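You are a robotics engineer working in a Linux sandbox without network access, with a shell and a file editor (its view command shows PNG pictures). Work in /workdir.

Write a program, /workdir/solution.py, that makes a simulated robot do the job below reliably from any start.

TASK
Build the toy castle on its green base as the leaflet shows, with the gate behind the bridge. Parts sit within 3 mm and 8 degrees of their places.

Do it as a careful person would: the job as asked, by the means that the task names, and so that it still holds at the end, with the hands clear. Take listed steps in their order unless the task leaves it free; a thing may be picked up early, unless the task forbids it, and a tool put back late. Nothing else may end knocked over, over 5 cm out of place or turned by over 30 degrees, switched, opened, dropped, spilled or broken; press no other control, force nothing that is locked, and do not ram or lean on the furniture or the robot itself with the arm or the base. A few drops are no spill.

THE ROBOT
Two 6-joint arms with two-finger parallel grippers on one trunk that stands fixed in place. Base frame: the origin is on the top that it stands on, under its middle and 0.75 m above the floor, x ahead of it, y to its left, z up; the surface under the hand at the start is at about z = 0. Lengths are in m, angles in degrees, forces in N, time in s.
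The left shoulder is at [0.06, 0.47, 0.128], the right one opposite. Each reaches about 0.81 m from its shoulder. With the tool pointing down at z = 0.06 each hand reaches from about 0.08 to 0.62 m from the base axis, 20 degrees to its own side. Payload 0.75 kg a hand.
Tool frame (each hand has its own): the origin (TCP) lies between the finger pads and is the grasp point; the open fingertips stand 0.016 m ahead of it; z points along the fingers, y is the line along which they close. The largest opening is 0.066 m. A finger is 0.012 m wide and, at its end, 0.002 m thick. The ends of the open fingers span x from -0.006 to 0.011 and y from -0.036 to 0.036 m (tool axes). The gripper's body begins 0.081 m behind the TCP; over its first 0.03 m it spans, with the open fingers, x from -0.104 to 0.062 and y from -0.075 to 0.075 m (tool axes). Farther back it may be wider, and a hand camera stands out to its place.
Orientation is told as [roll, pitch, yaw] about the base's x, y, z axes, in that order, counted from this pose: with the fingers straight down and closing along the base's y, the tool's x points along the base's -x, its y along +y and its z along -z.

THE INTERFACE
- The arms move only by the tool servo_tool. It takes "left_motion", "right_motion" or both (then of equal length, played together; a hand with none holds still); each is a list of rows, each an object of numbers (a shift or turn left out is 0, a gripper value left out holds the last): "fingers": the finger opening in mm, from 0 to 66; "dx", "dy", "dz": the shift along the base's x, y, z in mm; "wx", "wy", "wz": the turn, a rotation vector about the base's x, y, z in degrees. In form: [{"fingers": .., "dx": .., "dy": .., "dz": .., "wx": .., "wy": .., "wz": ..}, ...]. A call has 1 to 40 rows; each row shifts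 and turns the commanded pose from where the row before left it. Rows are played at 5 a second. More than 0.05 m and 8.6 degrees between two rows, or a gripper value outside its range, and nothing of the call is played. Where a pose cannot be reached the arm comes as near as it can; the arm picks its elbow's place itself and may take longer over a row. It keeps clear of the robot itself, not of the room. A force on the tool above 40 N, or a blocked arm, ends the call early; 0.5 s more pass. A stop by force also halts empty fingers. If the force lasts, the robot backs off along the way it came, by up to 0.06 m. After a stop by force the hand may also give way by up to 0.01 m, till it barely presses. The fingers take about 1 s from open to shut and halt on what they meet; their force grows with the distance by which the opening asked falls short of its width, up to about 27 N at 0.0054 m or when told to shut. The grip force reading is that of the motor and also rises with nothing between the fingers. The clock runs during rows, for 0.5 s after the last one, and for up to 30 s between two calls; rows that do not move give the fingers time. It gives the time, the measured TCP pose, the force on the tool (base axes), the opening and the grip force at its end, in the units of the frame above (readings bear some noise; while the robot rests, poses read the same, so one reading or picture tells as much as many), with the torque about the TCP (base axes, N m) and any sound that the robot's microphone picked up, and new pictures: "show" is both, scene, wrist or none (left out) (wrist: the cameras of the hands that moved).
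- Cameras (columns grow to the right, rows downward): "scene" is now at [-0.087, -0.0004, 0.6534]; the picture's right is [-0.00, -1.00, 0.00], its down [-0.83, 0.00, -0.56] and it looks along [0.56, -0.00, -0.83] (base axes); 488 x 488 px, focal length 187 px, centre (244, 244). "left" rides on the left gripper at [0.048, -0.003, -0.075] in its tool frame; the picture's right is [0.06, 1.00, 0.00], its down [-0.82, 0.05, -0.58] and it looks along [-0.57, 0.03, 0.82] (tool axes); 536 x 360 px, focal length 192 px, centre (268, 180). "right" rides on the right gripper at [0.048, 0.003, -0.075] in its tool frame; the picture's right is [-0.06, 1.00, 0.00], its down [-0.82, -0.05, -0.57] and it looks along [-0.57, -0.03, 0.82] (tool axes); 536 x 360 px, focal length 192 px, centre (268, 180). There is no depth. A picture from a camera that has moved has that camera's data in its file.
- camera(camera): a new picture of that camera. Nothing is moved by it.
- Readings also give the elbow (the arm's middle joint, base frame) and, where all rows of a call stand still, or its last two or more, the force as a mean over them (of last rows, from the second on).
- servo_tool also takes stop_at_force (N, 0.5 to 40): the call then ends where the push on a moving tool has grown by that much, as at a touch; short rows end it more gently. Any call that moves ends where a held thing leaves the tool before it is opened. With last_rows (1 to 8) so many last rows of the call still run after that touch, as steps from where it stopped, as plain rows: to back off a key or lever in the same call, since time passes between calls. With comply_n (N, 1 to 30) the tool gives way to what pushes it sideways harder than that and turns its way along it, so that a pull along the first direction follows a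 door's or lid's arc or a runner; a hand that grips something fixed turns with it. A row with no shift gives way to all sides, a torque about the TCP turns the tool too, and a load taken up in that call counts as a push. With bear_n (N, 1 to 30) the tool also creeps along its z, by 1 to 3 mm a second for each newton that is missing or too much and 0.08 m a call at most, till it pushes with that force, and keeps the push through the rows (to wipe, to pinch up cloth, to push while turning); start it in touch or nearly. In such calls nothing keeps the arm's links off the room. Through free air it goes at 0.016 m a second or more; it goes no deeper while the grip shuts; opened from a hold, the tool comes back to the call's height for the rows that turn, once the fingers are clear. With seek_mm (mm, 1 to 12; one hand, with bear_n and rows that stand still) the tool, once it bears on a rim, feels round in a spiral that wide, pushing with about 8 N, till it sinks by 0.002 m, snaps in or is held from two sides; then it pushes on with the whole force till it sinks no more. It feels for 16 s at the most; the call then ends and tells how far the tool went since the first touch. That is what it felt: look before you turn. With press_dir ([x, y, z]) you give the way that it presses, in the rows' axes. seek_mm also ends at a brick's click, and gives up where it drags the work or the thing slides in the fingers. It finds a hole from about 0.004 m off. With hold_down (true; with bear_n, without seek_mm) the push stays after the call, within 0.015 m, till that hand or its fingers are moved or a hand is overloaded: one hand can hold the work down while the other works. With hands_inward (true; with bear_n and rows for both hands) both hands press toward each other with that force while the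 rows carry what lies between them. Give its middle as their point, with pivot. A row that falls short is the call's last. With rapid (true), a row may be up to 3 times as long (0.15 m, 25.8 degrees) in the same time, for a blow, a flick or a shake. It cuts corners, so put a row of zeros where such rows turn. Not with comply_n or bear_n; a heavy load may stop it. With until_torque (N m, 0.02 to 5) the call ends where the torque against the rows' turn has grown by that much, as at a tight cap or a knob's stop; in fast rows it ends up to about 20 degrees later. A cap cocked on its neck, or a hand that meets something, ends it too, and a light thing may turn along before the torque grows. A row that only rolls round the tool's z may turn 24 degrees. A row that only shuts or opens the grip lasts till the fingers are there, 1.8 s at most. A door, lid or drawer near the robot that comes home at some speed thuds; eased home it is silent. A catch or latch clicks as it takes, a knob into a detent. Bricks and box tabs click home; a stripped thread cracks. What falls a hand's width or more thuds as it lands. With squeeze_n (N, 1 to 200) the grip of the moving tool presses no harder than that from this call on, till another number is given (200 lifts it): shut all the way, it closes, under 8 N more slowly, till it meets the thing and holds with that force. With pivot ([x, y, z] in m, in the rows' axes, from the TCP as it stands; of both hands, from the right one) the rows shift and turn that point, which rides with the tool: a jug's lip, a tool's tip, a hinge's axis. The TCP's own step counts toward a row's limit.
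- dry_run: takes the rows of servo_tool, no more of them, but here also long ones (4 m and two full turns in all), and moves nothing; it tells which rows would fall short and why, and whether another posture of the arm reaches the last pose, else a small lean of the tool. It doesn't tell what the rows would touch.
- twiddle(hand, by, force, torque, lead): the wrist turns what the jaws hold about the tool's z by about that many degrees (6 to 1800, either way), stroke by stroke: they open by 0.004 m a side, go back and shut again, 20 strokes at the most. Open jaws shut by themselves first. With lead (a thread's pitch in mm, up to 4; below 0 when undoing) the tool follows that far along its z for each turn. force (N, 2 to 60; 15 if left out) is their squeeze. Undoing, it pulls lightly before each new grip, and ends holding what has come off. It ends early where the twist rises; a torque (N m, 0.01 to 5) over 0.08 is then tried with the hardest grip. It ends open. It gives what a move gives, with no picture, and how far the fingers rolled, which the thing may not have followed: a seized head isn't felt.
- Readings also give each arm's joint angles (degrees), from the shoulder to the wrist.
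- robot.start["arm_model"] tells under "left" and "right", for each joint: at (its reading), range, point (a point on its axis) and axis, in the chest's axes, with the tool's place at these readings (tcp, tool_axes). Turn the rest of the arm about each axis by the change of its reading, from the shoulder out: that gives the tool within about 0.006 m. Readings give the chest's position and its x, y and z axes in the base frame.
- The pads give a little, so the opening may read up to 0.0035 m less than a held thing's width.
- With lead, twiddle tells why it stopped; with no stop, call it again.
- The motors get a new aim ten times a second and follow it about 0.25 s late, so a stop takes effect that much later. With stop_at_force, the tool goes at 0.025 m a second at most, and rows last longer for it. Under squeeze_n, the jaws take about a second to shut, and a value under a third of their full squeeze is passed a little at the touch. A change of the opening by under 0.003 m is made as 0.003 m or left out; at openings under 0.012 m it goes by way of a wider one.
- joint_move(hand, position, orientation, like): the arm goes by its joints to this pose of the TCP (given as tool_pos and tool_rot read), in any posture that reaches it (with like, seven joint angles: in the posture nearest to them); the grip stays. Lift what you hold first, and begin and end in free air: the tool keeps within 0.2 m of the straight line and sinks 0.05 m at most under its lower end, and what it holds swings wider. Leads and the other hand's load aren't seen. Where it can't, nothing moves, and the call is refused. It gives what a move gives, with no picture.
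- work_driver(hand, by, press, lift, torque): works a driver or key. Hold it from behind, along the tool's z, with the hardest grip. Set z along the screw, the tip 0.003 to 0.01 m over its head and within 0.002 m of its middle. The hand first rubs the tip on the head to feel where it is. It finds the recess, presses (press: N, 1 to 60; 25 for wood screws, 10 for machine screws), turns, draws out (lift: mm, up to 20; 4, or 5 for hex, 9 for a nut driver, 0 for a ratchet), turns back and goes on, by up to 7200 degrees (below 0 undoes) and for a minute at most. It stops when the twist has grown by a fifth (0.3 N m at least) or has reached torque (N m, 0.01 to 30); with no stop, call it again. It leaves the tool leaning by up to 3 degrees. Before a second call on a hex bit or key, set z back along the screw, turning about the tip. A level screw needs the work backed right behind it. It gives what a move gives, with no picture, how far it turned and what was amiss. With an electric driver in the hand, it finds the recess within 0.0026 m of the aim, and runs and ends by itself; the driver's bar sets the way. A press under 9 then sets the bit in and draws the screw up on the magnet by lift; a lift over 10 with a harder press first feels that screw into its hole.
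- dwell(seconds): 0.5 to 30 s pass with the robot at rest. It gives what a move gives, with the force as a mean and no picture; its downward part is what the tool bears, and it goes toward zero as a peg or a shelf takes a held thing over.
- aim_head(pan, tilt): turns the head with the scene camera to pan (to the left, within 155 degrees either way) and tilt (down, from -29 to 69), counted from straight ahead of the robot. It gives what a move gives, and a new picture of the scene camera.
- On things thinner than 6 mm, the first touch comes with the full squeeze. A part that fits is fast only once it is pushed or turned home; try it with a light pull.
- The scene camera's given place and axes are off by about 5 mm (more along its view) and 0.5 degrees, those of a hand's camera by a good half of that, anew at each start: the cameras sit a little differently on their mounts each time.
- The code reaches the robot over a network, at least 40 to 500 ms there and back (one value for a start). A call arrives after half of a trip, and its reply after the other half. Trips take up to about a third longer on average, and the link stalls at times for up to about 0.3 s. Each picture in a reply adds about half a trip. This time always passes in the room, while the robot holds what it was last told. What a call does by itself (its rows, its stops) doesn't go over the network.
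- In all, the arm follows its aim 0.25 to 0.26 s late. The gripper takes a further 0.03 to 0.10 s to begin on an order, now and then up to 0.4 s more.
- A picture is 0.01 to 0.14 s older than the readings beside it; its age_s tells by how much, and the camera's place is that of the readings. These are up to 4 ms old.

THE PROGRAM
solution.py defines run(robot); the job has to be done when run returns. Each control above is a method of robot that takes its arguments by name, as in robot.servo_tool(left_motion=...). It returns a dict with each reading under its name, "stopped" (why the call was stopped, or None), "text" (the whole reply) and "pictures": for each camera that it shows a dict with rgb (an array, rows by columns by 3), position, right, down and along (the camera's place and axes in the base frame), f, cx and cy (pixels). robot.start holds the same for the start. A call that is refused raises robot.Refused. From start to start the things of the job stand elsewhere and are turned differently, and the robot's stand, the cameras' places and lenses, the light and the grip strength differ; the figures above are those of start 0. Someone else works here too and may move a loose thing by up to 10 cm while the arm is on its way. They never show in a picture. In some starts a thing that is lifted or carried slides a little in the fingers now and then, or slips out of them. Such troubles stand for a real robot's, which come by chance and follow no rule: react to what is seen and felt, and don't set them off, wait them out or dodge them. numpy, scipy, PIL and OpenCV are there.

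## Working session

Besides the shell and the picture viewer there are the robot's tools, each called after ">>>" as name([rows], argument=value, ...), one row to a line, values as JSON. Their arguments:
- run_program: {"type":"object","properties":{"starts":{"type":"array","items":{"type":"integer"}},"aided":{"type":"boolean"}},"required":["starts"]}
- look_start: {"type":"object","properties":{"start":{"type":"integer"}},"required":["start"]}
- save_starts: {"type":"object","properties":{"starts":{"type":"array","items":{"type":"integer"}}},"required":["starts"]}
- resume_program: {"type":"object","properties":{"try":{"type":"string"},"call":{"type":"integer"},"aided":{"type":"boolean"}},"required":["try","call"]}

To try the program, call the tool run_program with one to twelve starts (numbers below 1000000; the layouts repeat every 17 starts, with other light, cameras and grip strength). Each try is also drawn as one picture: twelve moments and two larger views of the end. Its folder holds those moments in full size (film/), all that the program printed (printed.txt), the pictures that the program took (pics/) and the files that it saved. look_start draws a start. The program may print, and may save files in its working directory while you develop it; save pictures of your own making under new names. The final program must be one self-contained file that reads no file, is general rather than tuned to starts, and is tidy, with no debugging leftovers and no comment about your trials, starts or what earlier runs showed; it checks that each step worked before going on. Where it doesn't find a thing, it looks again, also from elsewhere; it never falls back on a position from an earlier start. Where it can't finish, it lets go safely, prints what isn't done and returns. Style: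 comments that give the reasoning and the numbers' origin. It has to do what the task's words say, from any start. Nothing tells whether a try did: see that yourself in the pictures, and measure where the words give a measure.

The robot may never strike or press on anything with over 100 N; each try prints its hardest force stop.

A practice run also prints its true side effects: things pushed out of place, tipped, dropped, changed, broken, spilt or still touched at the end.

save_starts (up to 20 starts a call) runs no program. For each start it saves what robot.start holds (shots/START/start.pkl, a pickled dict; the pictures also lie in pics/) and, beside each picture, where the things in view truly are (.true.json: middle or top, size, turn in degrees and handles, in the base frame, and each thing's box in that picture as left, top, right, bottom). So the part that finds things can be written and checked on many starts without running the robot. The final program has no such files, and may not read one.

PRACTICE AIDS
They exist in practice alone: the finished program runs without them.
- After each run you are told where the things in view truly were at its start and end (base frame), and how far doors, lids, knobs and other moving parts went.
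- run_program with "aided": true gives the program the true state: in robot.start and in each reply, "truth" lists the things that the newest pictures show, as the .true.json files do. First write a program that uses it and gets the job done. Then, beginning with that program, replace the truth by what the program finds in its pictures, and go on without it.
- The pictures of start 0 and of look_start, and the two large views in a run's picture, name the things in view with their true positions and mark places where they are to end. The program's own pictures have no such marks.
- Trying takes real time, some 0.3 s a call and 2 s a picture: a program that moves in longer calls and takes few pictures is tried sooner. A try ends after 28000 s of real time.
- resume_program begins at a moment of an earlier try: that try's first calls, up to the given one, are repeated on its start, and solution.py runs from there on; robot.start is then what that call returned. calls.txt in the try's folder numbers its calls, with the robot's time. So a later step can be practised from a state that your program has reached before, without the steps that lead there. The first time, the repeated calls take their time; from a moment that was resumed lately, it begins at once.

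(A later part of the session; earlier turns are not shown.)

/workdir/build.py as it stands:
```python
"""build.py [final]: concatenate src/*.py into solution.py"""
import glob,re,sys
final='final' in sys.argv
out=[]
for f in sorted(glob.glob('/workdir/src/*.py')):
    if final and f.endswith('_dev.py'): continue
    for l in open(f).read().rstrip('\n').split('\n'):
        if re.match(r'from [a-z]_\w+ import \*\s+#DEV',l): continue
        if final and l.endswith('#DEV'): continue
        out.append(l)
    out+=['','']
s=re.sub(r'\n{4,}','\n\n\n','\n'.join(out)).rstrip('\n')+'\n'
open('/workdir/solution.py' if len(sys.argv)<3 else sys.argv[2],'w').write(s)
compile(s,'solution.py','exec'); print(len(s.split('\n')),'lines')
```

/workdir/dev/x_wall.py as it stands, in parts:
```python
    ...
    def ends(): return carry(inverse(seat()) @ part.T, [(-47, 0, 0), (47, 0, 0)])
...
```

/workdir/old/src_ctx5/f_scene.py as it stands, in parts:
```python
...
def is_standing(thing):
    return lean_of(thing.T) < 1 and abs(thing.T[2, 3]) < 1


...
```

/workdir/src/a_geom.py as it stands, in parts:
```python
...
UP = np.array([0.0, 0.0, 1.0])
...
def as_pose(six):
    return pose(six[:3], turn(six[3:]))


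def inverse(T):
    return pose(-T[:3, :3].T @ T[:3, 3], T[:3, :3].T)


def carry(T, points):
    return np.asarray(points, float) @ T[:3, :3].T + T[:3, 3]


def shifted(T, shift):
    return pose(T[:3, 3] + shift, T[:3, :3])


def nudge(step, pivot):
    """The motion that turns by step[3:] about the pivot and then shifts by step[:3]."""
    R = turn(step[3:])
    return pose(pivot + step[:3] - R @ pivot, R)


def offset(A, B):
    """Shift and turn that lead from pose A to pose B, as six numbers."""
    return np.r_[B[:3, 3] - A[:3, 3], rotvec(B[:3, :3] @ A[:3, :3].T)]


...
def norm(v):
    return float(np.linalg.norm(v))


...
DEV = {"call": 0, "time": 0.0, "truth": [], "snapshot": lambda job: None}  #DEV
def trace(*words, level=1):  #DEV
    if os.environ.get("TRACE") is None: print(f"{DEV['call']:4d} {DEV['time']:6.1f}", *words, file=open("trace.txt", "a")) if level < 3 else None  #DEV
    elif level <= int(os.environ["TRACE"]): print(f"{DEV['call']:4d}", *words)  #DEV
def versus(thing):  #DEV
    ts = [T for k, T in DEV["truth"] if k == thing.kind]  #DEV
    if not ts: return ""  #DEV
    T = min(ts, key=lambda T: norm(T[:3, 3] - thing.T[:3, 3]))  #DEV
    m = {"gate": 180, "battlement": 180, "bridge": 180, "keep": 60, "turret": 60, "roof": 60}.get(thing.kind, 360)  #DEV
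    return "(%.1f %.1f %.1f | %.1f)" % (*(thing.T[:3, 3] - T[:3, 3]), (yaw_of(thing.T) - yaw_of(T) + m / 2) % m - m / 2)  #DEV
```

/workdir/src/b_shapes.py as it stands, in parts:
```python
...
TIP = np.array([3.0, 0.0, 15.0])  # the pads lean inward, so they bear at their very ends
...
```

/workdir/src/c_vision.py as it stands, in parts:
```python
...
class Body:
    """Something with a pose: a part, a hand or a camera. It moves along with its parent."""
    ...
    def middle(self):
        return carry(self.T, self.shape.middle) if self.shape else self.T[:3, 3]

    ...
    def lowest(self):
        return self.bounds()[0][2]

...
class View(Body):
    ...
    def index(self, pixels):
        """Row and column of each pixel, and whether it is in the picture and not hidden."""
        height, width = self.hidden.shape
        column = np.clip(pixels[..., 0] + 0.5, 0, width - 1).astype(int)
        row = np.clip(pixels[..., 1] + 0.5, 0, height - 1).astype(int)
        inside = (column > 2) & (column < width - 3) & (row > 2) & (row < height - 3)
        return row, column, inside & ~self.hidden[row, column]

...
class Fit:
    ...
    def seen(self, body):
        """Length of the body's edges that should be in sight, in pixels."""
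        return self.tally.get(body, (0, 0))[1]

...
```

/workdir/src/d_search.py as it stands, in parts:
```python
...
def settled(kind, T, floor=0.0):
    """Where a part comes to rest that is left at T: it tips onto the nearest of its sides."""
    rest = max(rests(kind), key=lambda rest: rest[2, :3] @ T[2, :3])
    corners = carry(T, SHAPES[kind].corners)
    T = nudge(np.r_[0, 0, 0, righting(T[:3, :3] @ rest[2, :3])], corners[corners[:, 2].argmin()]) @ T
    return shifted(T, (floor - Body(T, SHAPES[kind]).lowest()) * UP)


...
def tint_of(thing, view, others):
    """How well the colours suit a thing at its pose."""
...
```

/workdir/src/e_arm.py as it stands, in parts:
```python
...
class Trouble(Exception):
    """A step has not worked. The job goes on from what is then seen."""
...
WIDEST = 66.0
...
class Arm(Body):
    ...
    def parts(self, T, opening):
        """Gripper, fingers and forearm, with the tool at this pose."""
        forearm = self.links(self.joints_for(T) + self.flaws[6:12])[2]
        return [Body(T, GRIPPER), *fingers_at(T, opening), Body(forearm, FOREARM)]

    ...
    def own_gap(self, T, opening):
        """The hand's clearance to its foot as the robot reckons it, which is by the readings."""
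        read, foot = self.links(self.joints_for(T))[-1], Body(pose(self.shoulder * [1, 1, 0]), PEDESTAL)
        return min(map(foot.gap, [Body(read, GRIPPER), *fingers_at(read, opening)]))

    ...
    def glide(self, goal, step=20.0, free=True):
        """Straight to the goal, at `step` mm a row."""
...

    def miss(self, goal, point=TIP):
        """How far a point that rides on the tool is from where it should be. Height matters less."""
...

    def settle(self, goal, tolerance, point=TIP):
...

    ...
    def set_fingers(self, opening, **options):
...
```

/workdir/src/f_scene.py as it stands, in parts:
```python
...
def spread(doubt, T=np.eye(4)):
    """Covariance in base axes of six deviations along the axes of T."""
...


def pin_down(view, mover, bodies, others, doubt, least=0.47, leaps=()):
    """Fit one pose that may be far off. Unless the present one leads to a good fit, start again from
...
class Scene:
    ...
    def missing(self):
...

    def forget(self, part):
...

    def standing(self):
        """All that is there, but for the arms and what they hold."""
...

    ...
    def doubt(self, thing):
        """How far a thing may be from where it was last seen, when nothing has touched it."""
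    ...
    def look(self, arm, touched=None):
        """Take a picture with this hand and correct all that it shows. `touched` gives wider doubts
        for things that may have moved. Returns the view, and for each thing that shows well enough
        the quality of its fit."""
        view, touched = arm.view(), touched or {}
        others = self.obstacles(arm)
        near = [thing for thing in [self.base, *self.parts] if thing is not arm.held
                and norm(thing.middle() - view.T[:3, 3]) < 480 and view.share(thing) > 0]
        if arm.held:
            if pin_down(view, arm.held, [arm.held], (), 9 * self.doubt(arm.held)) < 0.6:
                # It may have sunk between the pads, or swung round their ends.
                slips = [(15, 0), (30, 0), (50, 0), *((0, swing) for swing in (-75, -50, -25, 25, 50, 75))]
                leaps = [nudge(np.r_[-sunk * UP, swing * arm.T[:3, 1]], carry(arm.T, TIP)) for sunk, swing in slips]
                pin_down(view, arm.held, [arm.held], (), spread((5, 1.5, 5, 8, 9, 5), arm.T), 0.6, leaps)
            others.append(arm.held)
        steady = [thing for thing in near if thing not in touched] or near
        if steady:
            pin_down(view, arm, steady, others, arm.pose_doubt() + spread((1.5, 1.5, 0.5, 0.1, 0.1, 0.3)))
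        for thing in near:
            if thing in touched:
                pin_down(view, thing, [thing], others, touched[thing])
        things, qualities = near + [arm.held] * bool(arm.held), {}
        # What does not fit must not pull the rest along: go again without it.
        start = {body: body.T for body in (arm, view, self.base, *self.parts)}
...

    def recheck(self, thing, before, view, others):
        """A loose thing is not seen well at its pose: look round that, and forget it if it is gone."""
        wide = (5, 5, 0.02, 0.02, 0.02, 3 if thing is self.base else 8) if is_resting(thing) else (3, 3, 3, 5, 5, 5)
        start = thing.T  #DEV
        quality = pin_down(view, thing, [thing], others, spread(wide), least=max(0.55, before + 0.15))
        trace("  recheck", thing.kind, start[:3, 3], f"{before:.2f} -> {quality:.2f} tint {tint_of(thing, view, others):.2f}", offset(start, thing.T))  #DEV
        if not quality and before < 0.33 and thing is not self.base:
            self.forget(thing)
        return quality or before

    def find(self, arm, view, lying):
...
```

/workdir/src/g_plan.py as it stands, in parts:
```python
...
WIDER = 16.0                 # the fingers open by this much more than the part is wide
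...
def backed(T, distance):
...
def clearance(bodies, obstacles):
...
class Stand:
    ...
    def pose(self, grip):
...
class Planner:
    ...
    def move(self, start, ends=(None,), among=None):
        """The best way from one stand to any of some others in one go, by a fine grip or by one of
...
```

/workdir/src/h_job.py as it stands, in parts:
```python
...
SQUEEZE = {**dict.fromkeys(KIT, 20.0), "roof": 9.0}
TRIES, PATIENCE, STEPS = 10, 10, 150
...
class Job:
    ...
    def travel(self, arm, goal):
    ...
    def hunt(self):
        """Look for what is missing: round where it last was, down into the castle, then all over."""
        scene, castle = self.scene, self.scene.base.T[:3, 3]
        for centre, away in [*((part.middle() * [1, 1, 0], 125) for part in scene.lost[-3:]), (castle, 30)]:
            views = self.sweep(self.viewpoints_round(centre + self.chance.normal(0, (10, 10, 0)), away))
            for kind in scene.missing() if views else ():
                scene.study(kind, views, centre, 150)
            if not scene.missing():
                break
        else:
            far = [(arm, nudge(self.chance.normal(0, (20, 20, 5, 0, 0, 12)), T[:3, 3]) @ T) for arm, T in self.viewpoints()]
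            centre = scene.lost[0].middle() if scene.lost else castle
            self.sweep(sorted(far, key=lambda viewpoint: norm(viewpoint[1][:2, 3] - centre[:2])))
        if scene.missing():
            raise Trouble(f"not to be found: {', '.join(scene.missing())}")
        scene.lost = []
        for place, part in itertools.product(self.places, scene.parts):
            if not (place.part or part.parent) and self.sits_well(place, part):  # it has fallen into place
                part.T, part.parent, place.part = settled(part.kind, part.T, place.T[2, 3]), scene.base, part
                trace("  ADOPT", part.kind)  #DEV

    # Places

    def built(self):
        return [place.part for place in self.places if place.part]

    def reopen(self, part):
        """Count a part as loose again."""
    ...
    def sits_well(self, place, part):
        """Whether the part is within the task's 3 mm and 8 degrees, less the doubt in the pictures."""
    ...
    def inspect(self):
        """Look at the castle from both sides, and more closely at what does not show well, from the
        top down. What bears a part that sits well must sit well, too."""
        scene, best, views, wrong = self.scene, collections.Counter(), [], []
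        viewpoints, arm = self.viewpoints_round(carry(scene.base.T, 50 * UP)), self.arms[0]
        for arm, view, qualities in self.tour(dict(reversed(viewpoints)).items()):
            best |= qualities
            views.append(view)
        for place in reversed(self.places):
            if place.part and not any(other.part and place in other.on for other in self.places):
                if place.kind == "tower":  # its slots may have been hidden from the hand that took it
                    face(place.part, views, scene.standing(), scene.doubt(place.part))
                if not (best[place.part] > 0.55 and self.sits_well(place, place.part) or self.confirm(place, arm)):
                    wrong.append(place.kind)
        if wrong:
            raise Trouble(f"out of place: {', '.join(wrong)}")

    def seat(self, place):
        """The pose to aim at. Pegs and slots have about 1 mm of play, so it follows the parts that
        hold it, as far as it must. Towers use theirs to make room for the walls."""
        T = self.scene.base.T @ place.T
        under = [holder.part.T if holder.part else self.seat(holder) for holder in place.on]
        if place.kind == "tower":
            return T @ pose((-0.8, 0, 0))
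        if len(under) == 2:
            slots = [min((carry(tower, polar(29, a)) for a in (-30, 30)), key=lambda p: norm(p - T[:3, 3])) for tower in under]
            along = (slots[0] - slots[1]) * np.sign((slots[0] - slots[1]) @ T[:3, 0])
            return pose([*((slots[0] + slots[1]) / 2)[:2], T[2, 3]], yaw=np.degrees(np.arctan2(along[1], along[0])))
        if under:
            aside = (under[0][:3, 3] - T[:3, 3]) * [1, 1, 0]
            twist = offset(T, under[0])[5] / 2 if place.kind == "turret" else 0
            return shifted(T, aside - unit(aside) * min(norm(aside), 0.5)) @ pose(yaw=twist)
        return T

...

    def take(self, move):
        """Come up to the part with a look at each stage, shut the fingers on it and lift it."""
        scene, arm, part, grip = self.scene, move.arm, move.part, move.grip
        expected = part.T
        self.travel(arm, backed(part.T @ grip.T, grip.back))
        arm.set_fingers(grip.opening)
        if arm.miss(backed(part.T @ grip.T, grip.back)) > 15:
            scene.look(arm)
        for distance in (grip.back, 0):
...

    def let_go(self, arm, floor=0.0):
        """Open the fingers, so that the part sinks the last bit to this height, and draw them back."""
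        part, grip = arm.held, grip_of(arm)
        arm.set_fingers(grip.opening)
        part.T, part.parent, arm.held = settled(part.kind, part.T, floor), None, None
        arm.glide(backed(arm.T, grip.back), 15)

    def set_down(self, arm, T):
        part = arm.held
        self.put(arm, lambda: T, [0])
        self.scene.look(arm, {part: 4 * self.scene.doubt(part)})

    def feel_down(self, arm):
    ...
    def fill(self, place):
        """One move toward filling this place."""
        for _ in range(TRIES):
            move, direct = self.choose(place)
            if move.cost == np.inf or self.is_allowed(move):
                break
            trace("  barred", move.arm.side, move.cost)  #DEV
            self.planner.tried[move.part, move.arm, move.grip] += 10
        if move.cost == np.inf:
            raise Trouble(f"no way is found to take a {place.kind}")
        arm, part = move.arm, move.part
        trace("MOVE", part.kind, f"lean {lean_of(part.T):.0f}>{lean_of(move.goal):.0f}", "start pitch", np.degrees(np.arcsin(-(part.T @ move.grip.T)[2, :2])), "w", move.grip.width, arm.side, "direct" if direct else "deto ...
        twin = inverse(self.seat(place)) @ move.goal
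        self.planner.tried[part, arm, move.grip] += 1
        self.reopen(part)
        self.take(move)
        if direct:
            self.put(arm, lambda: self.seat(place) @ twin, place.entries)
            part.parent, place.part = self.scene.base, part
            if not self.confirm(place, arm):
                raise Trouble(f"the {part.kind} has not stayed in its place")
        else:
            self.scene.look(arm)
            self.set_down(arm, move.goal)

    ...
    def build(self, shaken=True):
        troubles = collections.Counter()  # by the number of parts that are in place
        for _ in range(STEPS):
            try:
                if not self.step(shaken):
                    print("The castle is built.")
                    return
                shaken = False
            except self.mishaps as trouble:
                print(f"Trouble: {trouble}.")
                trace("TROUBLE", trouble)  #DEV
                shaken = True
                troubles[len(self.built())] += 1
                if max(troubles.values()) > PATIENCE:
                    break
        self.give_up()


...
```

```bash
cd /workdir && cat src/c_vision.py
```

```text
from b_shapes import *  #DEV


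# ---------------------------------------------------------------------------------------------
# Vision: poses are found by laying the shapes' edges on the edges in the pictures.
# ---------------------------------------------------------------------------------------------

class Body:
    """Something with a pose: a part, a hand or a camera. It moves along with its parent."""

    def __init__(self, T, shape=None, parent=None):
        self.T, self.shape, self.parent = T, shape, parent
        self.bounded = self.box = None

    def line(self):
        return [self] + (self.parent.line() if self.parent else [])

    def middle(self):
        return carry(self.T, self.shape.middle) if self.shape else self.T[:3, 3]

    def meets(self, eye, rays):
        to = self.middle() - eye
        if not len(rays) or to @ to - max((unit(rays) @ to).max(), 0) ** 2 > self.shape.radius ** 2:
            return np.ones(len(rays))
        return self.shape.meets(carry(inverse(self.T), eye), rays @ self.T[:3, :3])

    def bounds(self):
        if self.bounded is not self.T:
            corners = carry(self.T, self.shape.corners)
            self.bounded, self.box = self.T, (corners.min(0), corners.max(0))
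        return self.box

    def lowest(self):
        return self.bounds()[0][2]

    def gap(self, other):
        """Clearance to another body, as far as it is under 25 mm."""
        gap = 25.0
        low = np.maximum(self.bounds()[0], other.bounds()[0]) - gap
        high = np.minimum(self.bounds()[1], other.bounds()[1]) + gap
        if (low + gap < high).all():
            for a, b in ((self, other), (other, self)):
                points = carry(a.T, a.shape.skin)
                points = points[((points > low) & (points < high)).all(1)]
                gap = b.shape.distance(carry(inverse(b.T), points)).min(initial=gap)
        return gap

    def overlaps(self, other):
        inside = other.shape.distance(carry(inverse(other.T) @ self.T, self.shape.inside[:100])) < 0
        return inside.mean() > 0.15 or self.gap(other) < -3


class Thing(Body):
    """Its parent is the base once it is built in, and the arm while it is held."""

    def __init__(self, kind, T):
        super().__init__(T, SHAPES[kind])
        self.kind, self.votes = kind, np.zeros(FACINGS.get(kind, 1))


class View(Body):
    """A picture and the pose of the camera that took it."""

    def __init__(self, picture, T, parent=None):
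        super().__init__(T, None, parent)
        self.rgb = picture["rgb"].astype(np.float32)
        self.f = picture["f"]
        self.centre = np.array([picture["cx"], picture["cy"]]) - 0.5  # pixel middles are whole
        self.hidden = np.zeros(self.rgb.shape[:2], bool)
        self.smooth = cv2.GaussianBlur(self.rgb, (0, 0), 0.6)
        self.slopes = [cv2.Scharr(self.smooth, -1, *order) / 32 for order in ((1, 0), (0, 1))]
        # Slope of an edge that is just clearly there: the grain plus 2 % of the brightness.
        self.faint = 2.0 + 0.02 * cv2.blur(self.rgb.mean(2), (5, 5))
        self.maps = {}

    def pixels(self, local):
        """Pixels of points given in the camera's axes."""
        return self.centre + self.f * local[..., :2] / np.maximum(local[..., 2:], 1.0)

    def index(self, pixels):
        """Row and column of each pixel, and whether it is in the picture and not hidden."""
        height, width = self.hidden.shape
        column = np.clip(pixels[..., 0] + 0.5, 0, width - 1).astype(int)
        row = np.clip(pixels[..., 1] + 0.5, 0, height - 1).astype(int)
        inside = (column > 2) & (column < width - 3) & (row > 2) & (row < height - 3)
        return row, column, inside & ~self.hidden[row, column]

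    def locate(self, points):
        return self.index(self.pixels(carry(inverse(self.T), points)))

    def share(self, body):
        """How much of the body is in the picture."""
        return self.locate(carry(body.T, body.shape.skin))[2].mean()

    def cover(self, bodies, margin):
        """The pixels that these bodies cover, and `margin` more round them."""
        cover = np.zeros(self.hidden.shape, np.uint8)
        for body in bodies:
            for solid in body.shape.solids:
                local = carry(inverse(self.T) @ body.T, solid.corners)
                front, back = local[local[:, 2] >= 5], local[local[:, 2] < 5]
                cut = [a + (b - a) * (a[2] - 5) / (a[2] - b[2]) for a in front for b in back]
                if len(front):
                    outline = self.pixels(np.vstack([front, *cut])).round().astype(np.int32)
                    cv2.fillConvexPoly(cover, cv2.convexHull(outline), 1)
        return cv2.dilate(cover, np.ones((2 * margin + 1,) * 2, np.uint8)) > 0

    def edge_points(self, body, blockers, spacing=3.0):
        """The points on the body's edges that this camera sees, about `spacing` pixels apart: their
        numbers in the shape, their pixels, the edges' normals and the length that each stands for."""
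        shape = body.shape
        to_camera = inverse(self.T) @ body.T
        sight = shape.points - inverse(to_camera)[:3, 3]
        left, right = (np.einsum("ij,ij->i", sight, side) < 0 for side in (shape.left, shape.right))
        local = carry(to_camera, shape.points)
        pixels = self.pixels(local)
        ids = np.flatnonzero(np.where(shape.soft, left ^ right, left | right) & self.index(pixels)[2] & (local[:, 2] > 15))
        along = self.pixels(local[ids] + shape.steps[ids] @ to_camera[:3, :3].T) - pixels[ids]
        length = np.linalg.norm(along, axis=1)
        thin = np.diff(np.cumsum(length) // spacing, prepend=-1) > 0
        ids, along, length = ids[thin], along[thin], np.maximum(length[thin], spacing)
        rays = carry(body.T, shape.points[ids] + 0.15 * shape.out[ids]) - self.T[:3, 3]
        seen = np.ones(len(ids), bool)
        for blocker in blockers if len(ids) else ():
            seen[seen] = blocker.meets(self.T[:3, 3], rays[seen]) == 1
        return ids[seen], pixels[ids[seen]], unit(along[seen, ::-1] * [-1, 1]), length[seen]

    def edges_near(self, pixels, normals, reach):
        """For each point the four clearest edges along its normal: distances and clearness (0..1)."""
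        step = max(0.5, reach / 10)
        ts = np.arange(-reach - step, reach + 1.5 * step, step)
        line = pixels[:, None] + ts[:, None] * normals[:, None]
        across = along = 0
        for aside in (-1.5, 0, 1.5):
            at = (line + aside * (normals[:, ::-1] * [-1, 1])[:, None]).astype(np.float32)
            gx, gy = (cv2.remap(s, at, None, cv2.INTER_CUBIC) / 3 for s in self.slopes)
            across = across + gx * normals[:, :1, None] + gy * normals[:, 1:, None]
            along = along + gy * normals[:, :1, None] - gx * normals[:, 1:, None]
        across, along = np.linalg.norm(across, axis=2), np.linalg.norm(along, axis=2)
        before, here, after = across[:, :-2], across[:, 1:-1], across[:, 2:]
        row, column, usable = self.index(line[:, 1:-1])
        peak = (here > before) & (here >= after) & (here > 2 * along[:, 1:-1]) & usable
        place = ts[1:-1] + step * (after - before) / np.maximum(4 * here - 2 * before - 2 * after, 1e-6)
        # A sharpened picture has a halo beside each edge: a peak next to a far higher one is not real.
        crest = cv2.dilate(across, np.ones((1, 2 * round(2.5 / step) + 1), np.uint8))[:, 1:-1]
        clear = here ** 2 / (here ** 2 + self.faint[row, column] ** 2)
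        clear *= peak * np.minimum(1, 2 * here / (crest + 1e-6)) ** 2
        best = np.argsort(-clear, axis=1)[:, :4]
        return np.take_along_axis(place * peak, best, 1), np.take_along_axis(clear, best, 1)

    def edge_map(self, spread):
        """For eight directions, how near each pixel is to a clear edge of that direction (0..1)."""
        if spread not in self.maps:
            gx, gy = self.slopes
            xx, yy, xy = (cv2.blur((a * b).sum(2), (3, 3)) for a, b in ((gx, gx), (gy, gy), (gx, gy)))
            power = np.hypot(xx - yy, 2 * xy)
            angle = np.arctan2(2 * xy, xx - yy)
            clear = power / (power + 4 * self.faint ** 2) * ~self.hidden
            layers = [clear * np.maximum(np.cos(angle - k * np.pi / 4), 0) ** 2 for k in range(8)]
            layers = [cv2.dilate(layer.astype(np.float32), np.ones((spread, spread), np.uint8)) for layer in layers]
            self.maps[spread] = np.array([cv2.GaussianBlur(layer, (0, 0), 0.3 * spread) for layer in layers], np.float16)
        return self.maps[spread]

    def edge_values(self, local, normals, spread):
        """How well each edge point (camera axes) lies on an edge, and where it is in the picture."""
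        layer = np.rint(np.arctan2(normals[..., 1], normals[..., 0]) * 8 / np.pi).astype(int) % 8
        row, column, usable = self.index(self.pixels(local))
        return self.edge_map(spread)[layer, row, column].astype(np.float32), row, column, usable

    def tint_map(self, kind):
        """How well each pixel's colour suits this kind of thing (0..1)."""
        if "tints" not in self.maps:
            log = np.log(self.smooth + 4)
            tints = np.dstack([log.mean(2), log[..., 0] - log[..., 1], log[..., 1] - log[..., 2]])
            # The table is the brighter half of what is nearly colourless in the working area.
            row, column, usable = self.locate(grid(np.arange(40, 500, 10), span(540, 10), [0]))
            table = tints[row[usable], column[usable]]
            table = table[np.abs(table[:, 1:] - [0.04, 0.1]).max(1) < 0.18]
            if len(table) < 20:
                table = tints.reshape(-1, 3)
            self.maps["tints"] = tints - np.median(table[table[:, 0] >= np.median(table[:, 0])], 0) + [0.05, 0, 0]
        if kind not in self.maps:
            middle, spread = TINTS[kind]
            self.maps[kind] = (1 / (1 + ((((self.maps["tints"] - middle) / spread) ** 2).sum(2) / 2.5) ** 2)).astype(np.float16)
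        return self.maps[kind]


class Match:
    """The bodies' edge points in one view, each with the picture's edges near it."""

    def __init__(self, view, bodies, blockers, reach):
        self.view, self.bodies = view, bodies
        found = [view.edge_points(body, blockers) for body in bodies]
        self.owner = np.concatenate([np.full(len(f[0]), k) for k, f in enumerate(found)])
        self.ids, self.pixels, self.normals, self.length = map(np.concatenate, zip(*found))
        self.places, self.clear = np.zeros((2, 0, 4))
        self.trust = np.ones(len(self.ids))
        if not len(self.ids):
            return
        self.places, self.clear = view.edges_near(self.pixels, self.normals, reach)
        # Edges that run side by side (the two rims of a chamfer) melt into one in the picture.
        # Trust those less, and leave an edge in the picture to the model's edge nearest to it.
        a, b = cKDTree(self.pixels).query_pairs(5.0, output_type="ndarray").T
        a, b = np.r_[a, b], np.r_[b, a]
        gap = ((self.pixels[b] - self.pixels[a]) * self.normals[a]).sum(1)
        beside = (np.abs((self.normals[a] * self.normals[b]).sum(1)) > 0.9) & (np.abs(gap) > 0.4)
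        room = np.full((2, len(self.ids)), 9.0)
        np.minimum.at(room, ((gap[beside] > 0).astype(int), a[beside]), np.abs(gap[beside]))
        self.trust = np.clip(room.min(0) / 4, 0.3, 1) ** 2
        if reach <= 2.5:
            self.clear *= (self.places > -room[0, :, None] / 2 - 0.2) & (self.places < room[1, :, None] / 2 + 0.2)

    def misses(self, tolerance):
        """At the present poses: the points, how far each is from its best edge, the belief in that
        pairing, and how the miss grows as the point moves."""
        points = np.vstack([carry(body.T, body.shape.points[self.ids[self.owner == k]])
                            for k, body in enumerate(self.bodies)])
        local = carry(inverse(self.view.T), points)
        moved = ((self.view.pixels(local) - self.pixels) * self.normals).sum(1)
        miss = moved[:, None] - self.places
        belief = self.clear / (1 + (miss / tolerance) ** 2) ** 2
        best = belief.argmax(1)[:, None]
        miss, belief = (np.take_along_axis(x, best, 1)[:, 0] for x in (miss, belief))
        slope = np.c_[self.normals, -(self.normals * local[:, :2]).sum(1) / local[:, 2]]
        return points, miss, belief, slope * self.view.f / local[:, 2:] @ self.view.T[:3, :3].T


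class Fit:
    """Moves what is in `free` until the bodies' edges lie on those of the pictures.

    `free` maps a body, a hand or a view to the doubt in its pose against its parent: a covariance
    or six deviations (three shifts, three turns, base axes). `others` only hide things or ride
    along. Each stage looks for edges within a narrower reach (pixels)."""

    def __init__(self, views, bodies, free, others=(), reaches=(6, 3.5, 2, 2)):
        blockers = list(dict.fromkeys([*bodies, *others]))
        self.movers = list(free)
        self.riders = {link for body in [*views, *blockers] for link in body.line()}
        self.prior = block_diag(*(np.linalg.inv(doubt) if np.ndim(doubt) == 2 else np.diag(np.power(doubt, -2.0))
                                  for doubt in free.values()))
        self.gone = np.zeros(len(self.prior))
        for reach in reaches:
            self.matches = [Match(view, bodies, blockers, reach) for view in views]
            for _ in range(4):
                self.improve(max(0.7, reach * 0.4))
        self.tally = {body: np.zeros(2) for body in bodies}
        for match in self.matches:
            weight = match.length * match.trust
            good = weight * np.minimum(1, 1.5 * match.misses(1.2)[2])
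            for k, body in enumerate(bodies):
                self.tally[body] += good[match.owner == k].sum(), weight[match.owner == k].sum()

    def rows(self, match, points, slope):
        """How each miss grows with each mover's six numbers."""
        J = np.zeros((len(points), len(self.prior)))
        for k, mover in enumerate(self.movers):
            carried = np.array([mover in body.line() for body in match.bodies], float)
            sign = carried[match.owner] - (mover in match.view.line())
            lever = np.radians(np.cross(points - mover.middle(), slope))
            J[:, 6 * k:6 * k + 6] = sign[:, None] * np.c_[slope, lever]
        return J

    def improve(self, tolerance):
        self.information, pull = self.prior, self.prior @ self.gone
        for match in self.matches:
            points, miss, belief, slope = match.misses(tolerance)
            # Errors are alike along an edge: 20 pixels of it count as one reading, good to 0.25.
            weight = belief * match.trust * match.length / 20 / 0.25 ** 2
            J = self.rows(match, points, slope)
            self.information = self.information + J.T @ (J * weight[:, None])
            pull = pull + J.T @ (weight * miss)
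        step = -np.linalg.solve(self.information, pull)
        self.gone += step
        motions = {m: nudge(s, m.middle()) for m, s in zip(self.movers, step.reshape(-1, 6))}
        for rider in self.riders:
            for link in rider.line():
                if link in motions:
                    rider.T = motions[link] @ rider.T

    def doubt(self, mover):
        k = 6 * self.movers.index(mover)
        return np.linalg.inv(self.information)[k:k + 6, k:k + 6]

    def seen(self, body):
        """Length of the body's edges that should be in sight, in pixels."""
        return self.tally.get(body, (0, 0))[1]

    def shows(self, thing):
        """Whether that is enough to judge by. The flag is small, but nothing else is as red."""
        return self.seen(thing) > (35 if thing.kind == "flag" else 70)

    def quality(self, body):
        """Share of them that was found: 0.6 to 0.9 for a true pose, under 0.45 for a false one."""
        return self.tally.get(body, (0, 0))[0] / max(self.seen(body), 1.0)

    def evidence(self, body):
        return (self.quality(body) - 0.45) * self.seen(body)


def peaks(options, scores, apart, count):
    """Numbers of the best options, no two of them nearer than `apart`."""
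    chosen, scores = [], np.array(scores, float)
    while len(chosen) < count and scores.max(initial=-np.inf) > -np.inf:
        chosen.append(scores.argmax())
        scores[np.linalg.norm(options - options[chosen[-1]], axis=1) < apart] = -np.inf
    return chosen


def likely_steps(view, bodies, blockers, steps, pivot, spread=5, count=3):
    """Of many motions of the bodies (six numbers each, base axes, about the pivot), the few that
    lay their edges best on the picture's."""
    found = [(body, *view.edge_points(body, blockers, 5.0)) for body in bodies]
    points = np.vstack([carry(body.T, body.shape.points[ids]) for body, ids, *_ in found])
    if len(points) < 10:
        return []
    some = np.unique(np.linspace(0, len(points) - 1, 160).astype(int))
    points, normals = points[some], np.vstack([f[3] for f in found])[some]
    turns = view.T[:3, :3].T @ Rotation.from_rotvec(steps[:, 3:], degrees=True).as_matrix()
    shifts = carry(inverse(view.T), pivot + steps[:, :3])
    local = (points - pivot).astype(np.float32) @ turns.transpose(0, 2, 1).astype(np.float32) + shifts[:, None].astype(np.float32)
    values, _, _, usable = view.edge_values(local, normals, spread)
    where = view.pixels(local[:, ::20]).reshape(len(steps), -1)
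    apart = 1.2 * spread * np.sqrt(where.shape[1] / 2)
    return [nudge(steps[k], pivot) for k in peaks(where, np.where(usable, values, 0.25).mean(1), apart, count)]
```

```bash
cd /workdir && cat src/d_search.py; cat dev/tr.sh; cat dev/w1.py
```

```text
from c_vision import *  #DEV


# ---------------------------------------------------------------------------------------------
# Finding things whose place is not known.
# ---------------------------------------------------------------------------------------------

CELL = 55.0  # within this width a thing shows nearly the same edges
SPOTS = grid(span(CELL / 2, 5), span(CELL / 2, 5), [0]).astype(np.float32)
STANDING = (3, 3, 0.05, 0.05, 0.05, 4)  # doubts in the pose of a thing that stands on a level top
LYING = (3, 3, 2, 4, 4, 4)


def twins(kind):
    return [pose(yaw=yaw) for yaw in range(0, 360, REPEAT[kind])]


def upright(kind):
    """Poses to try for a standing thing. Which of its six corners is which is settled afterwards."""
    if kind == "leaflet":
        return [pose(yaw=yaw) for yaw in span(18, 3)]
    whole, step = {"base": (60, 4), "tower": (60, 10), "flag": (360, 20)}.get(kind, (REPEAT[kind], 10))
    return [pose(yaw=yaw) for yaw in range(0, whole, step)]


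def tipping(kind, T):
    """The tilt at which a part that rests at T would fall over. The weight of a hollow part may be
    centred up to a fifth of its height above its shape's middle, so there are several answers."""
    shape = SHAPES[kind]
    corners, rise = carry(T, shape.corners), np.ptp(shape.corners[:, 2]) / 5 * (kind in HOLLOW)
    middles = carry(T, shape.inside.mean(0) + np.outer(np.linspace(0, rise, 5), UP))
    foot = ConvexHull(corners[corners[:, 2] < 0.3, :2]).equations
    return np.degrees(np.arctan2(-(middles[:, :2] @ foot[:, :2].T + foot[:, 2]).max(1), middles[:, 2]))


def righting(up):
    """The shortest turn that makes this direction point up."""
    axis = np.cross(up, UP) if up[2] > -0.999 else np.eye(3)[0]
    return unit(axis) * np.degrees(np.arccos(np.clip(up[2], -1, 1)))


@functools.cache
def rests(kind, repeats=True):
    """The ways in which a part can rest on the table, upright first: on each side of its hull
    where it is not about to tip. Without `repeats`, those that look alike are given once."""
    middle, found = SHAPES[kind].inside.mean(0), [np.eye(4)]
    for plane in sorted(Solid(SHAPES[kind].corners).planes, key=lambda p: -(p[:3] @ middle + p[3])):
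        R = turn(righting(-plane[:3]))
        T = pose(-(plane[:3] @ middle + plane[3]) * UP - R @ middle, R)
        alike = [known @ twin for known in found for twin in twins(kind)[:1 if repeats else None]]
        if all(T[2, :3] @ known[2, :3] < 0.97 for known in alike) and tipping(kind, T).max() > 3:
            found.append(T)
    return found


def settled(kind, T, floor=0.0):
    """Where a part comes to rest that is left at T: it tips onto the nearest of its sides."""
    rest = max(rests(kind), key=lambda rest: rest[2, :3] @ T[2, :3])
    corners = carry(T, SHAPES[kind].corners)
    T = nudge(np.r_[0, 0, 0, righting(T[:3, :3] @ rest[2, :3])], corners[corners[:, 2].argmin()]) @ T
    return shifted(T, (floor - Body(T, SHAPES[kind]).lowest()) * UP)


def is_resting(thing):
    """Whether it is flat on the table, and does not lean on anything."""
    return norm(offset(thing.T, settled(thing.kind, thing.T))) < 1


def is_standing(thing):
    return lean_of(thing.T) < 1 and abs(thing.T[2, 3]) < 1


def toppled(kind):
    return [pose(yaw=yaw) @ rest for rest in rests(kind, False)[1:] for yaw in range(0, 360, 12)]


def cells(xs, ys, z=0.0):
    return grid(np.arange(xs[0], xs[1] + 1, CELL), np.arange(ys[0], ys[1] + 1, CELL), [z])


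def score_cell(kind, cell, postures, view, taken):
    """The best spot in this cell for each posture, by colour and by edges: (score, pose)."""
    shape, far = SHAPES[kind], norm(view.T[:3, 3] - cell)

    def tint(points):
        row, column, usable = view.locate(points)
        usable &= ~taken[row, column]
        return (view.tint_map(kind)[row, column] * usable).sum(-1, float) / (usable.sum(-1) + 0.2 * points.shape[-2])

    if tint((cell + SPOTS[::2, None] + np.outer([4, 20, 45], UP))[:, :, None]).max() < 0.3:
        return []
    found = []
    for posture in postures:
        body = Body(shifted(posture, cell), shape)
        tints = tint(carry(body.T, shape.inside[:24]) + SPOTS[:, None])
        good = np.flatnonzero(tints > 0.35)
        if len(good):
            ids, _, normals, _ = view.edge_points(body, (), 4.0)
            points = carry(inverse(view.T) @ body.T, shape.points[ids]).astype(np.float32)
            blur = 3 if far > 350 else 5 if far > 190 else 9  # about what 5 mm look like from there
            values, row, column, usable = view.edge_values(points + (SPOTS[good] @ view.T[:3, :3])[:, None], normals, blur)
            usable &= ~taken[row, column]
            scores = (values * usable).sum(1) / (usable.sum(1) + 15) * np.sqrt(tints[good])
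            found.append((scores.max(), shifted(body.T, SPOTS[good[scores.argmax()]])))
    return found


def face(thing, views, others, doubt, reaches=(2.5, 2)):
    """Little tells which way round a tower, the base or the flag is, so each picture has a vote."""
    start, tries, rolls = thing.T, [], is_resting(thing) and not is_standing(thing)
    for k in range(len(thing.votes)):
        thing.T = start @ pose(yaw=360 * k / len(thing.votes))
        if rolls:  # a tower lies higher on its ribs than on its side
            thing.T = shifted(thing.T, -thing.lowest() * UP)
        thing.votes[k] += Fit(views, [thing], {thing: doubt}, others, reaches).evidence(thing)
        tries.append(thing.T)
    best = thing.votes.argmax()
    thing.T, thing.votes = tries[best], np.roll(thing.votes, -best)


def tint_of(thing, view, others):
    """How well the colours suit a thing at its pose."""
    points = carry(thing.T, thing.shape.inside[:150])
    row, column, usable = view.locate(points)
    for other in others:
        if other is not thing and other.shape is not SHAPES["base"]:  # things may lie on the base
            usable &= other.meets(view.T[:3, 3], points - view.T[:3, 3]) == 1
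    return view.tint_map(thing.kind)[row[usable], column[usable]].sum(dtype=float) / max(usable.sum(), 1)


def levelled(thing, views, others):
    """A fallen part and its fit: flat on the table, unless the pictures clearly say otherwise."""
    level = copy.copy(thing)
    level.T = settled(thing.kind, thing.T)
    fit = Fit(views, [thing], {thing: LYING}, others, (2,))
    level_fit = Fit(views, [level], {level: STANDING}, others)
    if norm(offset(thing.T, level.T)) < 4 or level_fit.evidence(level) > 0.85 * fit.evidence(thing):
        return level, level_fit
    return thing, fit


def search(kind, count, view, where, postures, others, doubt=STANDING):
    """Things of this kind in the cells `where`, apart from the known `others`: (merit, thing).
    A thing that the picture's border cuts is easily mistaken, so it is left to another picture."""
    taken = view.cover([body for body in others if body.shape is not SHAPES["base"]], 1)
    guesses = [guess for cell in where for guess in score_cell(kind, cell, postures, view, taken)]
    guesses = sorted((guess for guess in guesses if guess[0] > 0.2), key=lambda guess: -guess[0])[:300]
    guesses = [(score, T) for score, T in guesses if view.share(Body(T, SHAPES[kind])) > 0.7]
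    marks = np.array([[*carry(T, SHAPES[kind].middle), *(25 * T[:3, 2])] for _, T in guesses])
    found = []
    for k in peaks(marks, [score for score, _ in guesses], 10, 2 * count + 4):
        thing = Thing(kind, guesses[k][1])
        fit = Fit([view], [thing], {thing: doubt}, others, (6, 4, 2.5, 2))
        if kind in FACINGS and fit.quality(thing) > 0.35:
            face(thing, [view], others, doubt)
            fit = Fit([view], [thing], {thing: doubt}, others, (3, 2))
        if doubt is not STANDING and fit.quality(thing) > 0.5:
            thing, fit = levelled(thing, [view], others)
        tint = tint_of(thing, view, others)
        trace("   cand", kind, round(guesses[k][0], 2), thing.T[:3, 3].round(), round(yaw_of(thing.T)), round(lean_of(thing.T)), f"q {fit.quality(thing):.2f} seen {fit.seen(thing):.0f} tint {tint:.2f}", level=3)  #DEV
        if fit.quality(thing) > 0.57 and fit.shows(thing) and tint > 0.55:
            found.append((fit.evidence(thing) * tint, thing))
    return sorted(found, key=lambda pair: -pair[0])


def first_met(bodies, eye, rays):
    return np.min([body.meets(eye, rays) for body in bodies], 0)


class Witness:
    """Tells for many poses at once how well a part there would suit a picture. The known `others`
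    may hide it, and edges that they account for do not speak for it."""

    def __init__(self, view, kind, others):
        self.view, self.kind = copy.copy(view), kind
        pixels = grid(*(range(0, size, 2) for size in view.hidden.shape))[:, ::-1]
        rays = np.c_[(pixels - view.centre) / view.f, np.ones(len(pixels))] @ view.T[:3, :3].T
        self.depth = 1000 * first_met(others, view.T[:3, 3], 1000 * rays).reshape(len(view.hidden) // 2, -1)
        known = np.zeros(view.hidden.shape, np.uint8)
        for body in others:
            known[view.index(view.edge_points(body, others, 1.0)[1])[:2]] = 1
        new = cv2.dilate(known, np.ones((3, 3), np.uint8))[..., None] == 0
        self.view.slopes, self.view.maps = [slope * new for slope in view.slopes], {}

    def evidence(self, turns, shifts, blur):
        """The length of the edges that are found, less a quarter of all that should be in sight."""
        view, shape = self.view, SHAPES[self.kind]
        turns = (turns.transpose(0, 2, 1) @ view.T[:3, :3]).astype(np.float32)
        shifts = carry(inverse(view.T), shifts)[:, None].astype(np.float32)
        inside = shape.inside[:30] @ turns + shifts
        row, column, usable = view.index(view.pixels(inside))
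        usable &= inside[..., 2] < self.depth[row // 2, column // 2]
        tint = (view.tint_map(self.kind)[row, column] * usable).sum(1, float) / (usable.sum(1) + 1)
        some = np.linspace(0, len(shape.points) - 1, 130).astype(int)
        local, steps, *sides = (vectors[some].astype(np.float32) @ turns
                                for vectors in (shape.points, shape.steps, shape.left, shape.right))
        local += shifts
        left, right = ((local * side).sum(2) < 0 for side in sides)
        along = view.pixels(local + steps) - view.pixels(local)
        values, row, column, usable = view.edge_values(local, along[..., ::-1] * [-1, 1], blur)
        usable &= np.where(shape.soft[some], left ^ right, left | right)
        usable &= local[..., 2] < self.depth[row // 2, column // 2] + 3
        return ((values * tint[:, None] - 0.25) * usable * np.linalg.norm(along, axis=2)).sum(1)


def rummage(kind, views, centre, reach, others):
    """Likely poses within `reach` of the centre for a part that may lean on others, turned any way.
    Poses are drawn at random and let down onto what is known; the best are varied, ever less."""
    shape, chance, count = SHAPES[kind], np.random.default_rng(0), 5000
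    witnesses = [Witness(view, kind, others) for view in views]
    xs, eye = span(reach + 100, 3), np.r_[centre[:2], 1e5]
    heights = eye[2] * (1 - first_met(others, eye, grid(xs, xs, [-eye[2]]))).reshape(len(xs), -1)
    heights = cv2.erode(heights, np.ones((3, 3), np.uint8))  # so that it can sink in beside a wall
    skin = np.vstack([shape.corners[::2], shape.skin[::6]]) - shape.middle
    postures = [T[:3, :3] for T in rests(kind) + 3 * [np.eye(4)]]
    turns = np.array([turn(0, 0, chance.uniform(0, 360)) @ postures[k % len(postures)] for k in range(count)])
    turns = np.vstack([turns, Rotation.random(2 * count, chance).as_matrix()])
    spots = chance.uniform(-reach, reach, (len(turns), 2))
    for size, blur in zip((14, 12, 10, 8, 6, 5, 4, 3, 2, 0), (13, 13, 9, 9, 9, 5, 5, 5, 3, 3)):  # mm, pixels
        points = skin @ turns.transpose(0, 2, 1)
        i, j = np.clip((points[..., :2] + spots[:, None] - xs[0]) / 3 + 0.5, 0, len(xs) - 1).astype(int).T
        middles = np.c_[centre[:2] + spots, (heights[i, j].T - points[..., 2]).max(1)]
        shifts = middles - turns @ shape.middle
        scores = np.concatenate([sum(witness.evidence(turns[batch], shifts[batch], blur) for witness in witnesses)
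                                 for batch in np.array_split(np.arange(len(turns)), 6)])
        best = peaks(np.c_[middles, shape.radius * turns[..., 2], 20 * turns[..., 0]], scores, size + 14, 5 * size + 6)
        trace("   rumm", size, blur, scores[best[:5]], middles[best[0]], turns[best[0], :, 2], level=3)  #DEV
        parents = np.r_[best, chance.choice(best, count)]
        scatter = np.vstack([np.zeros((len(best), 5)), chance.normal(0, size, (count, 5))])
        turns = Rotation.from_rotvec(scatter[:, 2:] / shape.radius).as_matrix() @ turns[parents]
        spots = spots[parents] + scatter[:, :2]
    return [pose(shifts[k], turns[n]) for n, k in enumerate(best)]
#!/bin/bash
# short trace: tr.sh RUN
grep -E "MOVE|TROUBLE|DROP|FORGET|STUDY|ADOPT|recheck|closed|sits|barred|END|Error|found.*lean [1-9]" /workdir/runs/$1*/trace.txt | cut -c1-${2:-190}
"""tries per placement"""
import sys,glob,re,collections
st=collections.defaultdict(list)
for d in sorted(sum((glob.glob(f'/workdir/runs/{p}*') for p in sys.argv[1:]),[])):
    cur=None
    for l in open(d+'/trace.txt'):
        if 'MOVE' in l:
            if cur: st[cur[0]].append(cur[1])
            w=l.split(); cur=[w[3]+(' L' if ' left ' in l else ' R')*(w[3]=='battlement'),''] if ' direct ' in l else None
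        elif cur and 'entry error' in l: cur[1]+='e'
        elif cur and 'down to' in l: cur[1]+='.'
        elif cur and 'TROUBLE' in l:
            st[cur[0]].append(cur[1]+'!'); cur=None
    if cur: st[cur[0]].append(cur[1])
for k,v in st.items():
    v=[x for x in v if x.strip('!')]
    print(k,len(v),'first try',sum(x.count('e')==1 and '!' not in x for x in v),'| others:',' '.join(x for x in v if x.count('e')!=1 or '!' in x))
```

```bash
cd /workdir && cp -r src old/src_ctx8 && python - <<'EOF'
import re
p='src/h_job.py'; s=open(p).read()

# hunt / adoption / step
s=s.replace('''        if scene.missing():
            raise Trouble(f"not to be found: {', '.join(scene.missing())}")
        scene.lost = []
        for place, part in itertools.product(self.places, scene.parts):
            if not (place.part or part.parent) and self.sits_well(place, part):  # it has fallen into place
                part.T, part.parent, place.part = settled(part.kind, part.T, place.T[2, 3]), scene.base, part
                trace("  ADOPT", part.kind)  #DEV
''','''        if scene.missing():
            raise Trouble(f"not to be found: {', '.join(scene.missing())}")
        scene.lost = []

    def take_stock(self):
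        """Know where all parts are. A loose one that has come to sit in an empty place counts as built."""
        scene = self.scene
        if scene.missing():
            self.hunt()
        for place, part in itertools.product(self.places, scene.parts):
            if not (place.part or part.parent) and self.sits_well(place, part):
                part.T, part.parent, place.part = settled(part.kind, part.T, place.T[2, 3]), scene.base, part
                trace("  ADOPT", part.kind)  #DEV
''')
s=s.replace('''        if scene.missing():
            self.hunt()
        if shaken and self.built():
            self.inspect()
        DEV''','''        self.take_stock()
        if shaken and self.built():
            self.inspect()
            self.take_stock()
        DEV''')

s=s.replace('''        hold it, as far as it must. Towers use theirs to make room for the walls."""''','''        hold it, as far as it must."""''')
s=s.replace('''        if place.kind == "tower":
            return T @ pose((-0.8, 0, 0))
''','')

a=s.index('    def take(self, move):'); b=s.index('    def let_go(self')
s=s[:a]+'''    def approach(self, move):
        """Bring the open fingers round the part, with a look at each stage. They open wider than
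        they must where there is room."""
        scene, arm, part, grip = self.scene, move.arm, move.part, move.grip
        expected, others = part.T, [body for body in scene.standing() if body is not part]

        def room(opening):
            return min(clearance(arm.parts(part.T @ grip.T, opening), others), arm.own_gap(part.T @ grip.T, opening))

        self.travel(arm, backed(part.T @ grip.T, grip.back))
        wide = min(grip.opening + WIDER, WIDEST)
        arm.set_fingers(wide if room(wide) > min(8, room(grip.opening) - 0.5) else grip.opening)
        if arm.miss(backed(part.T @ grip.T, grip.back)) > 15:
            scene.look(arm)
        for distance, tolerance in (grip.back, 2), (0, 1.2):
            if scene.missing() or norm(offset(expected, part.T)) > 12 or room(arm.opening) < 1.5:
                raise Trouble(f"things are not where they were, near the {part.kind}")
            arm.glide(backed(part.T @ grip.T, distance), 15, free=distance > 0)
            view, qualities = scene.look(arm)
            tint = tint_of(part, view, others) if is_standing(part) else 1
            trace("  tint", tint, "miss", arm.miss(backed(part.T @ grip.T, distance)), "opening", arm.opening)  #DEV
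            if part in scene.parts and (qualities.get(part, 0) < 0.45 or tint < 0.25):
                scene.forget(part)
            if part not in scene.parts or not distance and arm.miss(part.T @ grip.T) > 8:
                raise Trouble(f"the {part.kind} is not where the fingers are to shut")
            arm.settle(backed(part.T @ grip.T, distance), tolerance)

    def take(self, move):
        """Shut the fingers on the part and lift it."""
        arm, part, grip = move.arm, move.part, move.grip
        self.approach(move)
        trace(" grasp error", offset(arm.T, part.T @ grip.T), versus(part))  #DEV
        arm.set_fingers(0, squeeze_n=SQUEEZE[part.kind])
        trace(" closed", arm.opening, grip.width, arm.squeeze)  #DEV
        if abs(arm.opening - grip.width) > 4.5:  # the pads give by up to 3.5 mm
            arm.set_fingers(grip.opening)
            arm.glide(backed(arm.T, grip.back), 15)
            raise Trouble(f"the fingers have not shut on the {part.kind} as they should")
        # The pads have centred and squared it; along them it is where it was seen.
        off = offset(np.eye(4), inverse(arm.T) @ part.T @ grip.T) * [1, 0, 1, 0, 1, part.kind == "flag"]
        part.T, part.parent = arm.T @ as_pose(off) @ inverse(grip.T), arm
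        arm.held = part
        arm.glide(shifted(arm.T, 30 * UP), 10)

    def put(self, arm, seat, entries):
        """Lower the held part to the pose that seat() gives. The arm is soft: where the part lands
        on a rim, it stays behind its command and presses with only 2 to 4 N."""
        part, scene, hover = arm.held, self.scene, entries[0] + 4
        # A part that has sunk by 7 mm has found its peg or slot. On the table nothing can catch.
        stages, slack = [entry - 7 for entry in entries if entry > 20], 3.5 if entries[0] else 7
        aside, touched = np.zeros(3), {}

        def above(height):
            return shifted(seat(), height * UP + aside) @ inverse(part.T) @ arm.T

        def look():
            qualities = scene.look(arm, touched)[1]
            if qualities.get(part, 0) < 0.42:
                raise Trouble(f"the {part.kind} is not in the fingers as it was")
            if entries[0] and qualities.get(scene.base, 1) < 0.42:
                raise Trouble("the base is not where it was")

        def line_up():
            """Bring it over its place, till a look finds it there."""
            others = [body for body in scene.standing() if body is not part]
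            for count in range(4):
                look()
                trace(" hover error", offset(part.T, shifted(seat(), hover * UP)))  #DEV
                hands = (arm.parts(above(height), arm.opening + WIDER - 2) for height in (0, hover / 2))
                if min(clearance(hand, others) for hand in hands) < 0.5:
                    raise Trouble(f"the {part.kind} has slid too far in the fingers")
                near = count and arm.miss(above(hover)) < 3
                arm.settle(above(hover), 0.9 if count else 2.5, carry(inverse(arm.T), part.T[:3, 3]))
                if near:
                    break
            trace(" entry error", offset(part.T, shifted(seat(), hover * UP)), "aside", aside)  #DEV

        def sinks_to(height):
            arm.glide(above(height), 4, free=False)
            trace(" down to", height, "left", offset(arm.T, above(height)))  #DEV
            look()
            error = offset(shifted(seat(), height * UP), part.T)
            trace(" is at", height, error)  #DEV
            return error[2] < slack and norm(error[3:5]) < slack

        def slides_home():
            arm.glide(above(0), 4, free=False)
            trace(" home, left", offset(arm.T, above(0)))  #DEV
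            return arm.T[2, 3] - above(0)[2, 3] < 7

        self.travel(arm, above(hover + 15))
        for attempt in range(TRIES):
            line_up()
            caught = next((height for height in stages or [0] if not sinks_to(height)), None)
            if caught is None and (not stages or slides_home()):
                return
            # The pictures may be off by most of a mm. A wall that has met a tower's shoulder is raised
            # at that end, and is next aimed away from it. Other misses are not told apart.
            if len(stages) > 1 and caught == stages[0]:
                aside = aside + 0.7 * np.tanh(offset(seat(), part.T)[3:] @ seat()[:3, 1] / 2) * seat()[:3, 0]
            else:
                aside = aside / 2 + self.chance.normal(0, 0.08 * (attempt + 1), 3) * [1, 1, 0]
            touched[scene.base] = spread((1.5, 1.5, 0.02, 0.02, 0.02, 0.7))
            rise = Body(seat(), part.shape).lowest() + hover + 8 - part.lowest()
            arm.glide(shifted(arm.T, max(rise, 0) * UP), 10, free=False)
        raise Trouble(f"the {part.kind} does not go in")

'''+s[b:]

s=s.replace('''        self.put(arm, lambda: T, [0])
''','''        self.put(arm, lambda: T, [0])
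        self.let_go(arm)
''')
s=s.replace('''            self.put(arm, lambda: self.seat(place) @ twin, place.entries)
''','''            self.put(arm, lambda: self.seat(place) @ twin, place.entries)
            if part.kind == "tower":  # pushed outward on their studs, towers leave the walls 1 mm more room
                arm.glide(shifted(arm.T, 0.5 * UP - 3 * part.T[:3, 0]), 1, free=False)
            self.let_go(arm, place.T[2, 3])
''')
s=s.replace('''            except self.mishaps as trouble:
                print(f"Trouble: {trouble}.")
                trace("TROUBLE", trouble)  #DEV
''','''            except Exception as trouble:  # whatever it is, the hands must not be left as they are
                print(f"Trouble: {trouble}.")
                trace("TROUBLE", trouble, "" if isinstance(trouble, self.mishaps) else __import__("traceback").format_exc())  #DEV
''')
open(p,'w').write(s)

p='src/f_scene.py'; s=open(p).read()
s=s.replace('''            if pin_down(view, arm.held, [arm.held], (), 9 * self.doubt(arm.held)) < 0.6:
                # It may have sunk between the pads, or swung round their ends.
                slips = [(15, 0), (30, 0), (50, 0), *((0, swing) for swing in (-75, -50, -25, 25, 50, 75))]
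                leaps = [nudge(np.r_[-sunk * UP, swing * arm.T[:3, 1]], carry(arm.T, TIP)) for sunk, swing in slips]
                pin_down(view, arm.held, [arm.held], (), spread((5, 1.5, 5, 8, 9, 5), arm.T), 0.6, leaps)
            others.append(arm.held)
''','''            self.find_in_hand(arm, view, others)
            others.append(arm.held)
''')
s=s.replace('''    def recheck(self, thing''','''    def find_in_hand(self, arm, view, others):
        """A held part may have slid a little, or else have sunk between the pads or swung round their ends."""
        part = arm.held
        quality = pin_down(view, part, [part], others, 9 * self.doubt(part))
        if quality < 0.6:
            slips = [(15, 0), (30, 0), (50, 0), *((0, swing) for swing in (-75, -50, -25, 25, 50, 75))]
            leaps = [nudge(np.r_[-sunk * UP, swing * arm.T[:3, 1]], carry(arm.T, TIP)) for sunk, swing in slips]
            pin_down(view, part, [part], others, spread((5, 1.5, 5, 8, 9, 5), arm.T), max(0.6, quality + 0.2), leaps)

    def recheck(self, thing''')
s=s.replace('''        """A loose thing is not seen well at its pose: look round that, and forget it if it is gone."""''','''        """A loose thing is not seen well at its pose: look round that, and forget it if it is gone.
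        From afar, its colour there is enough to keep it."""''')
s=s.replace('''        if not quality and before < 0.33 and thing is not self.base:
            self.forget(thing)
''','''        if not quality and before < 0.33 and thing is not self.base:
            if norm(thing.middle() - view.T[:3, 3]) < 250 or tint_of(thing, view, others) < 0.7:
                self.forget(thing)
''')
open(p,'w').write(s)
EOF
python build.py; ls drop.txt resume.txt 2>&1 | head -2
```

```text
2283 lines
ls: cannot access 'drop.txt': No such file or directory
ls: cannot access 'resume.txt': No such file or directory
```

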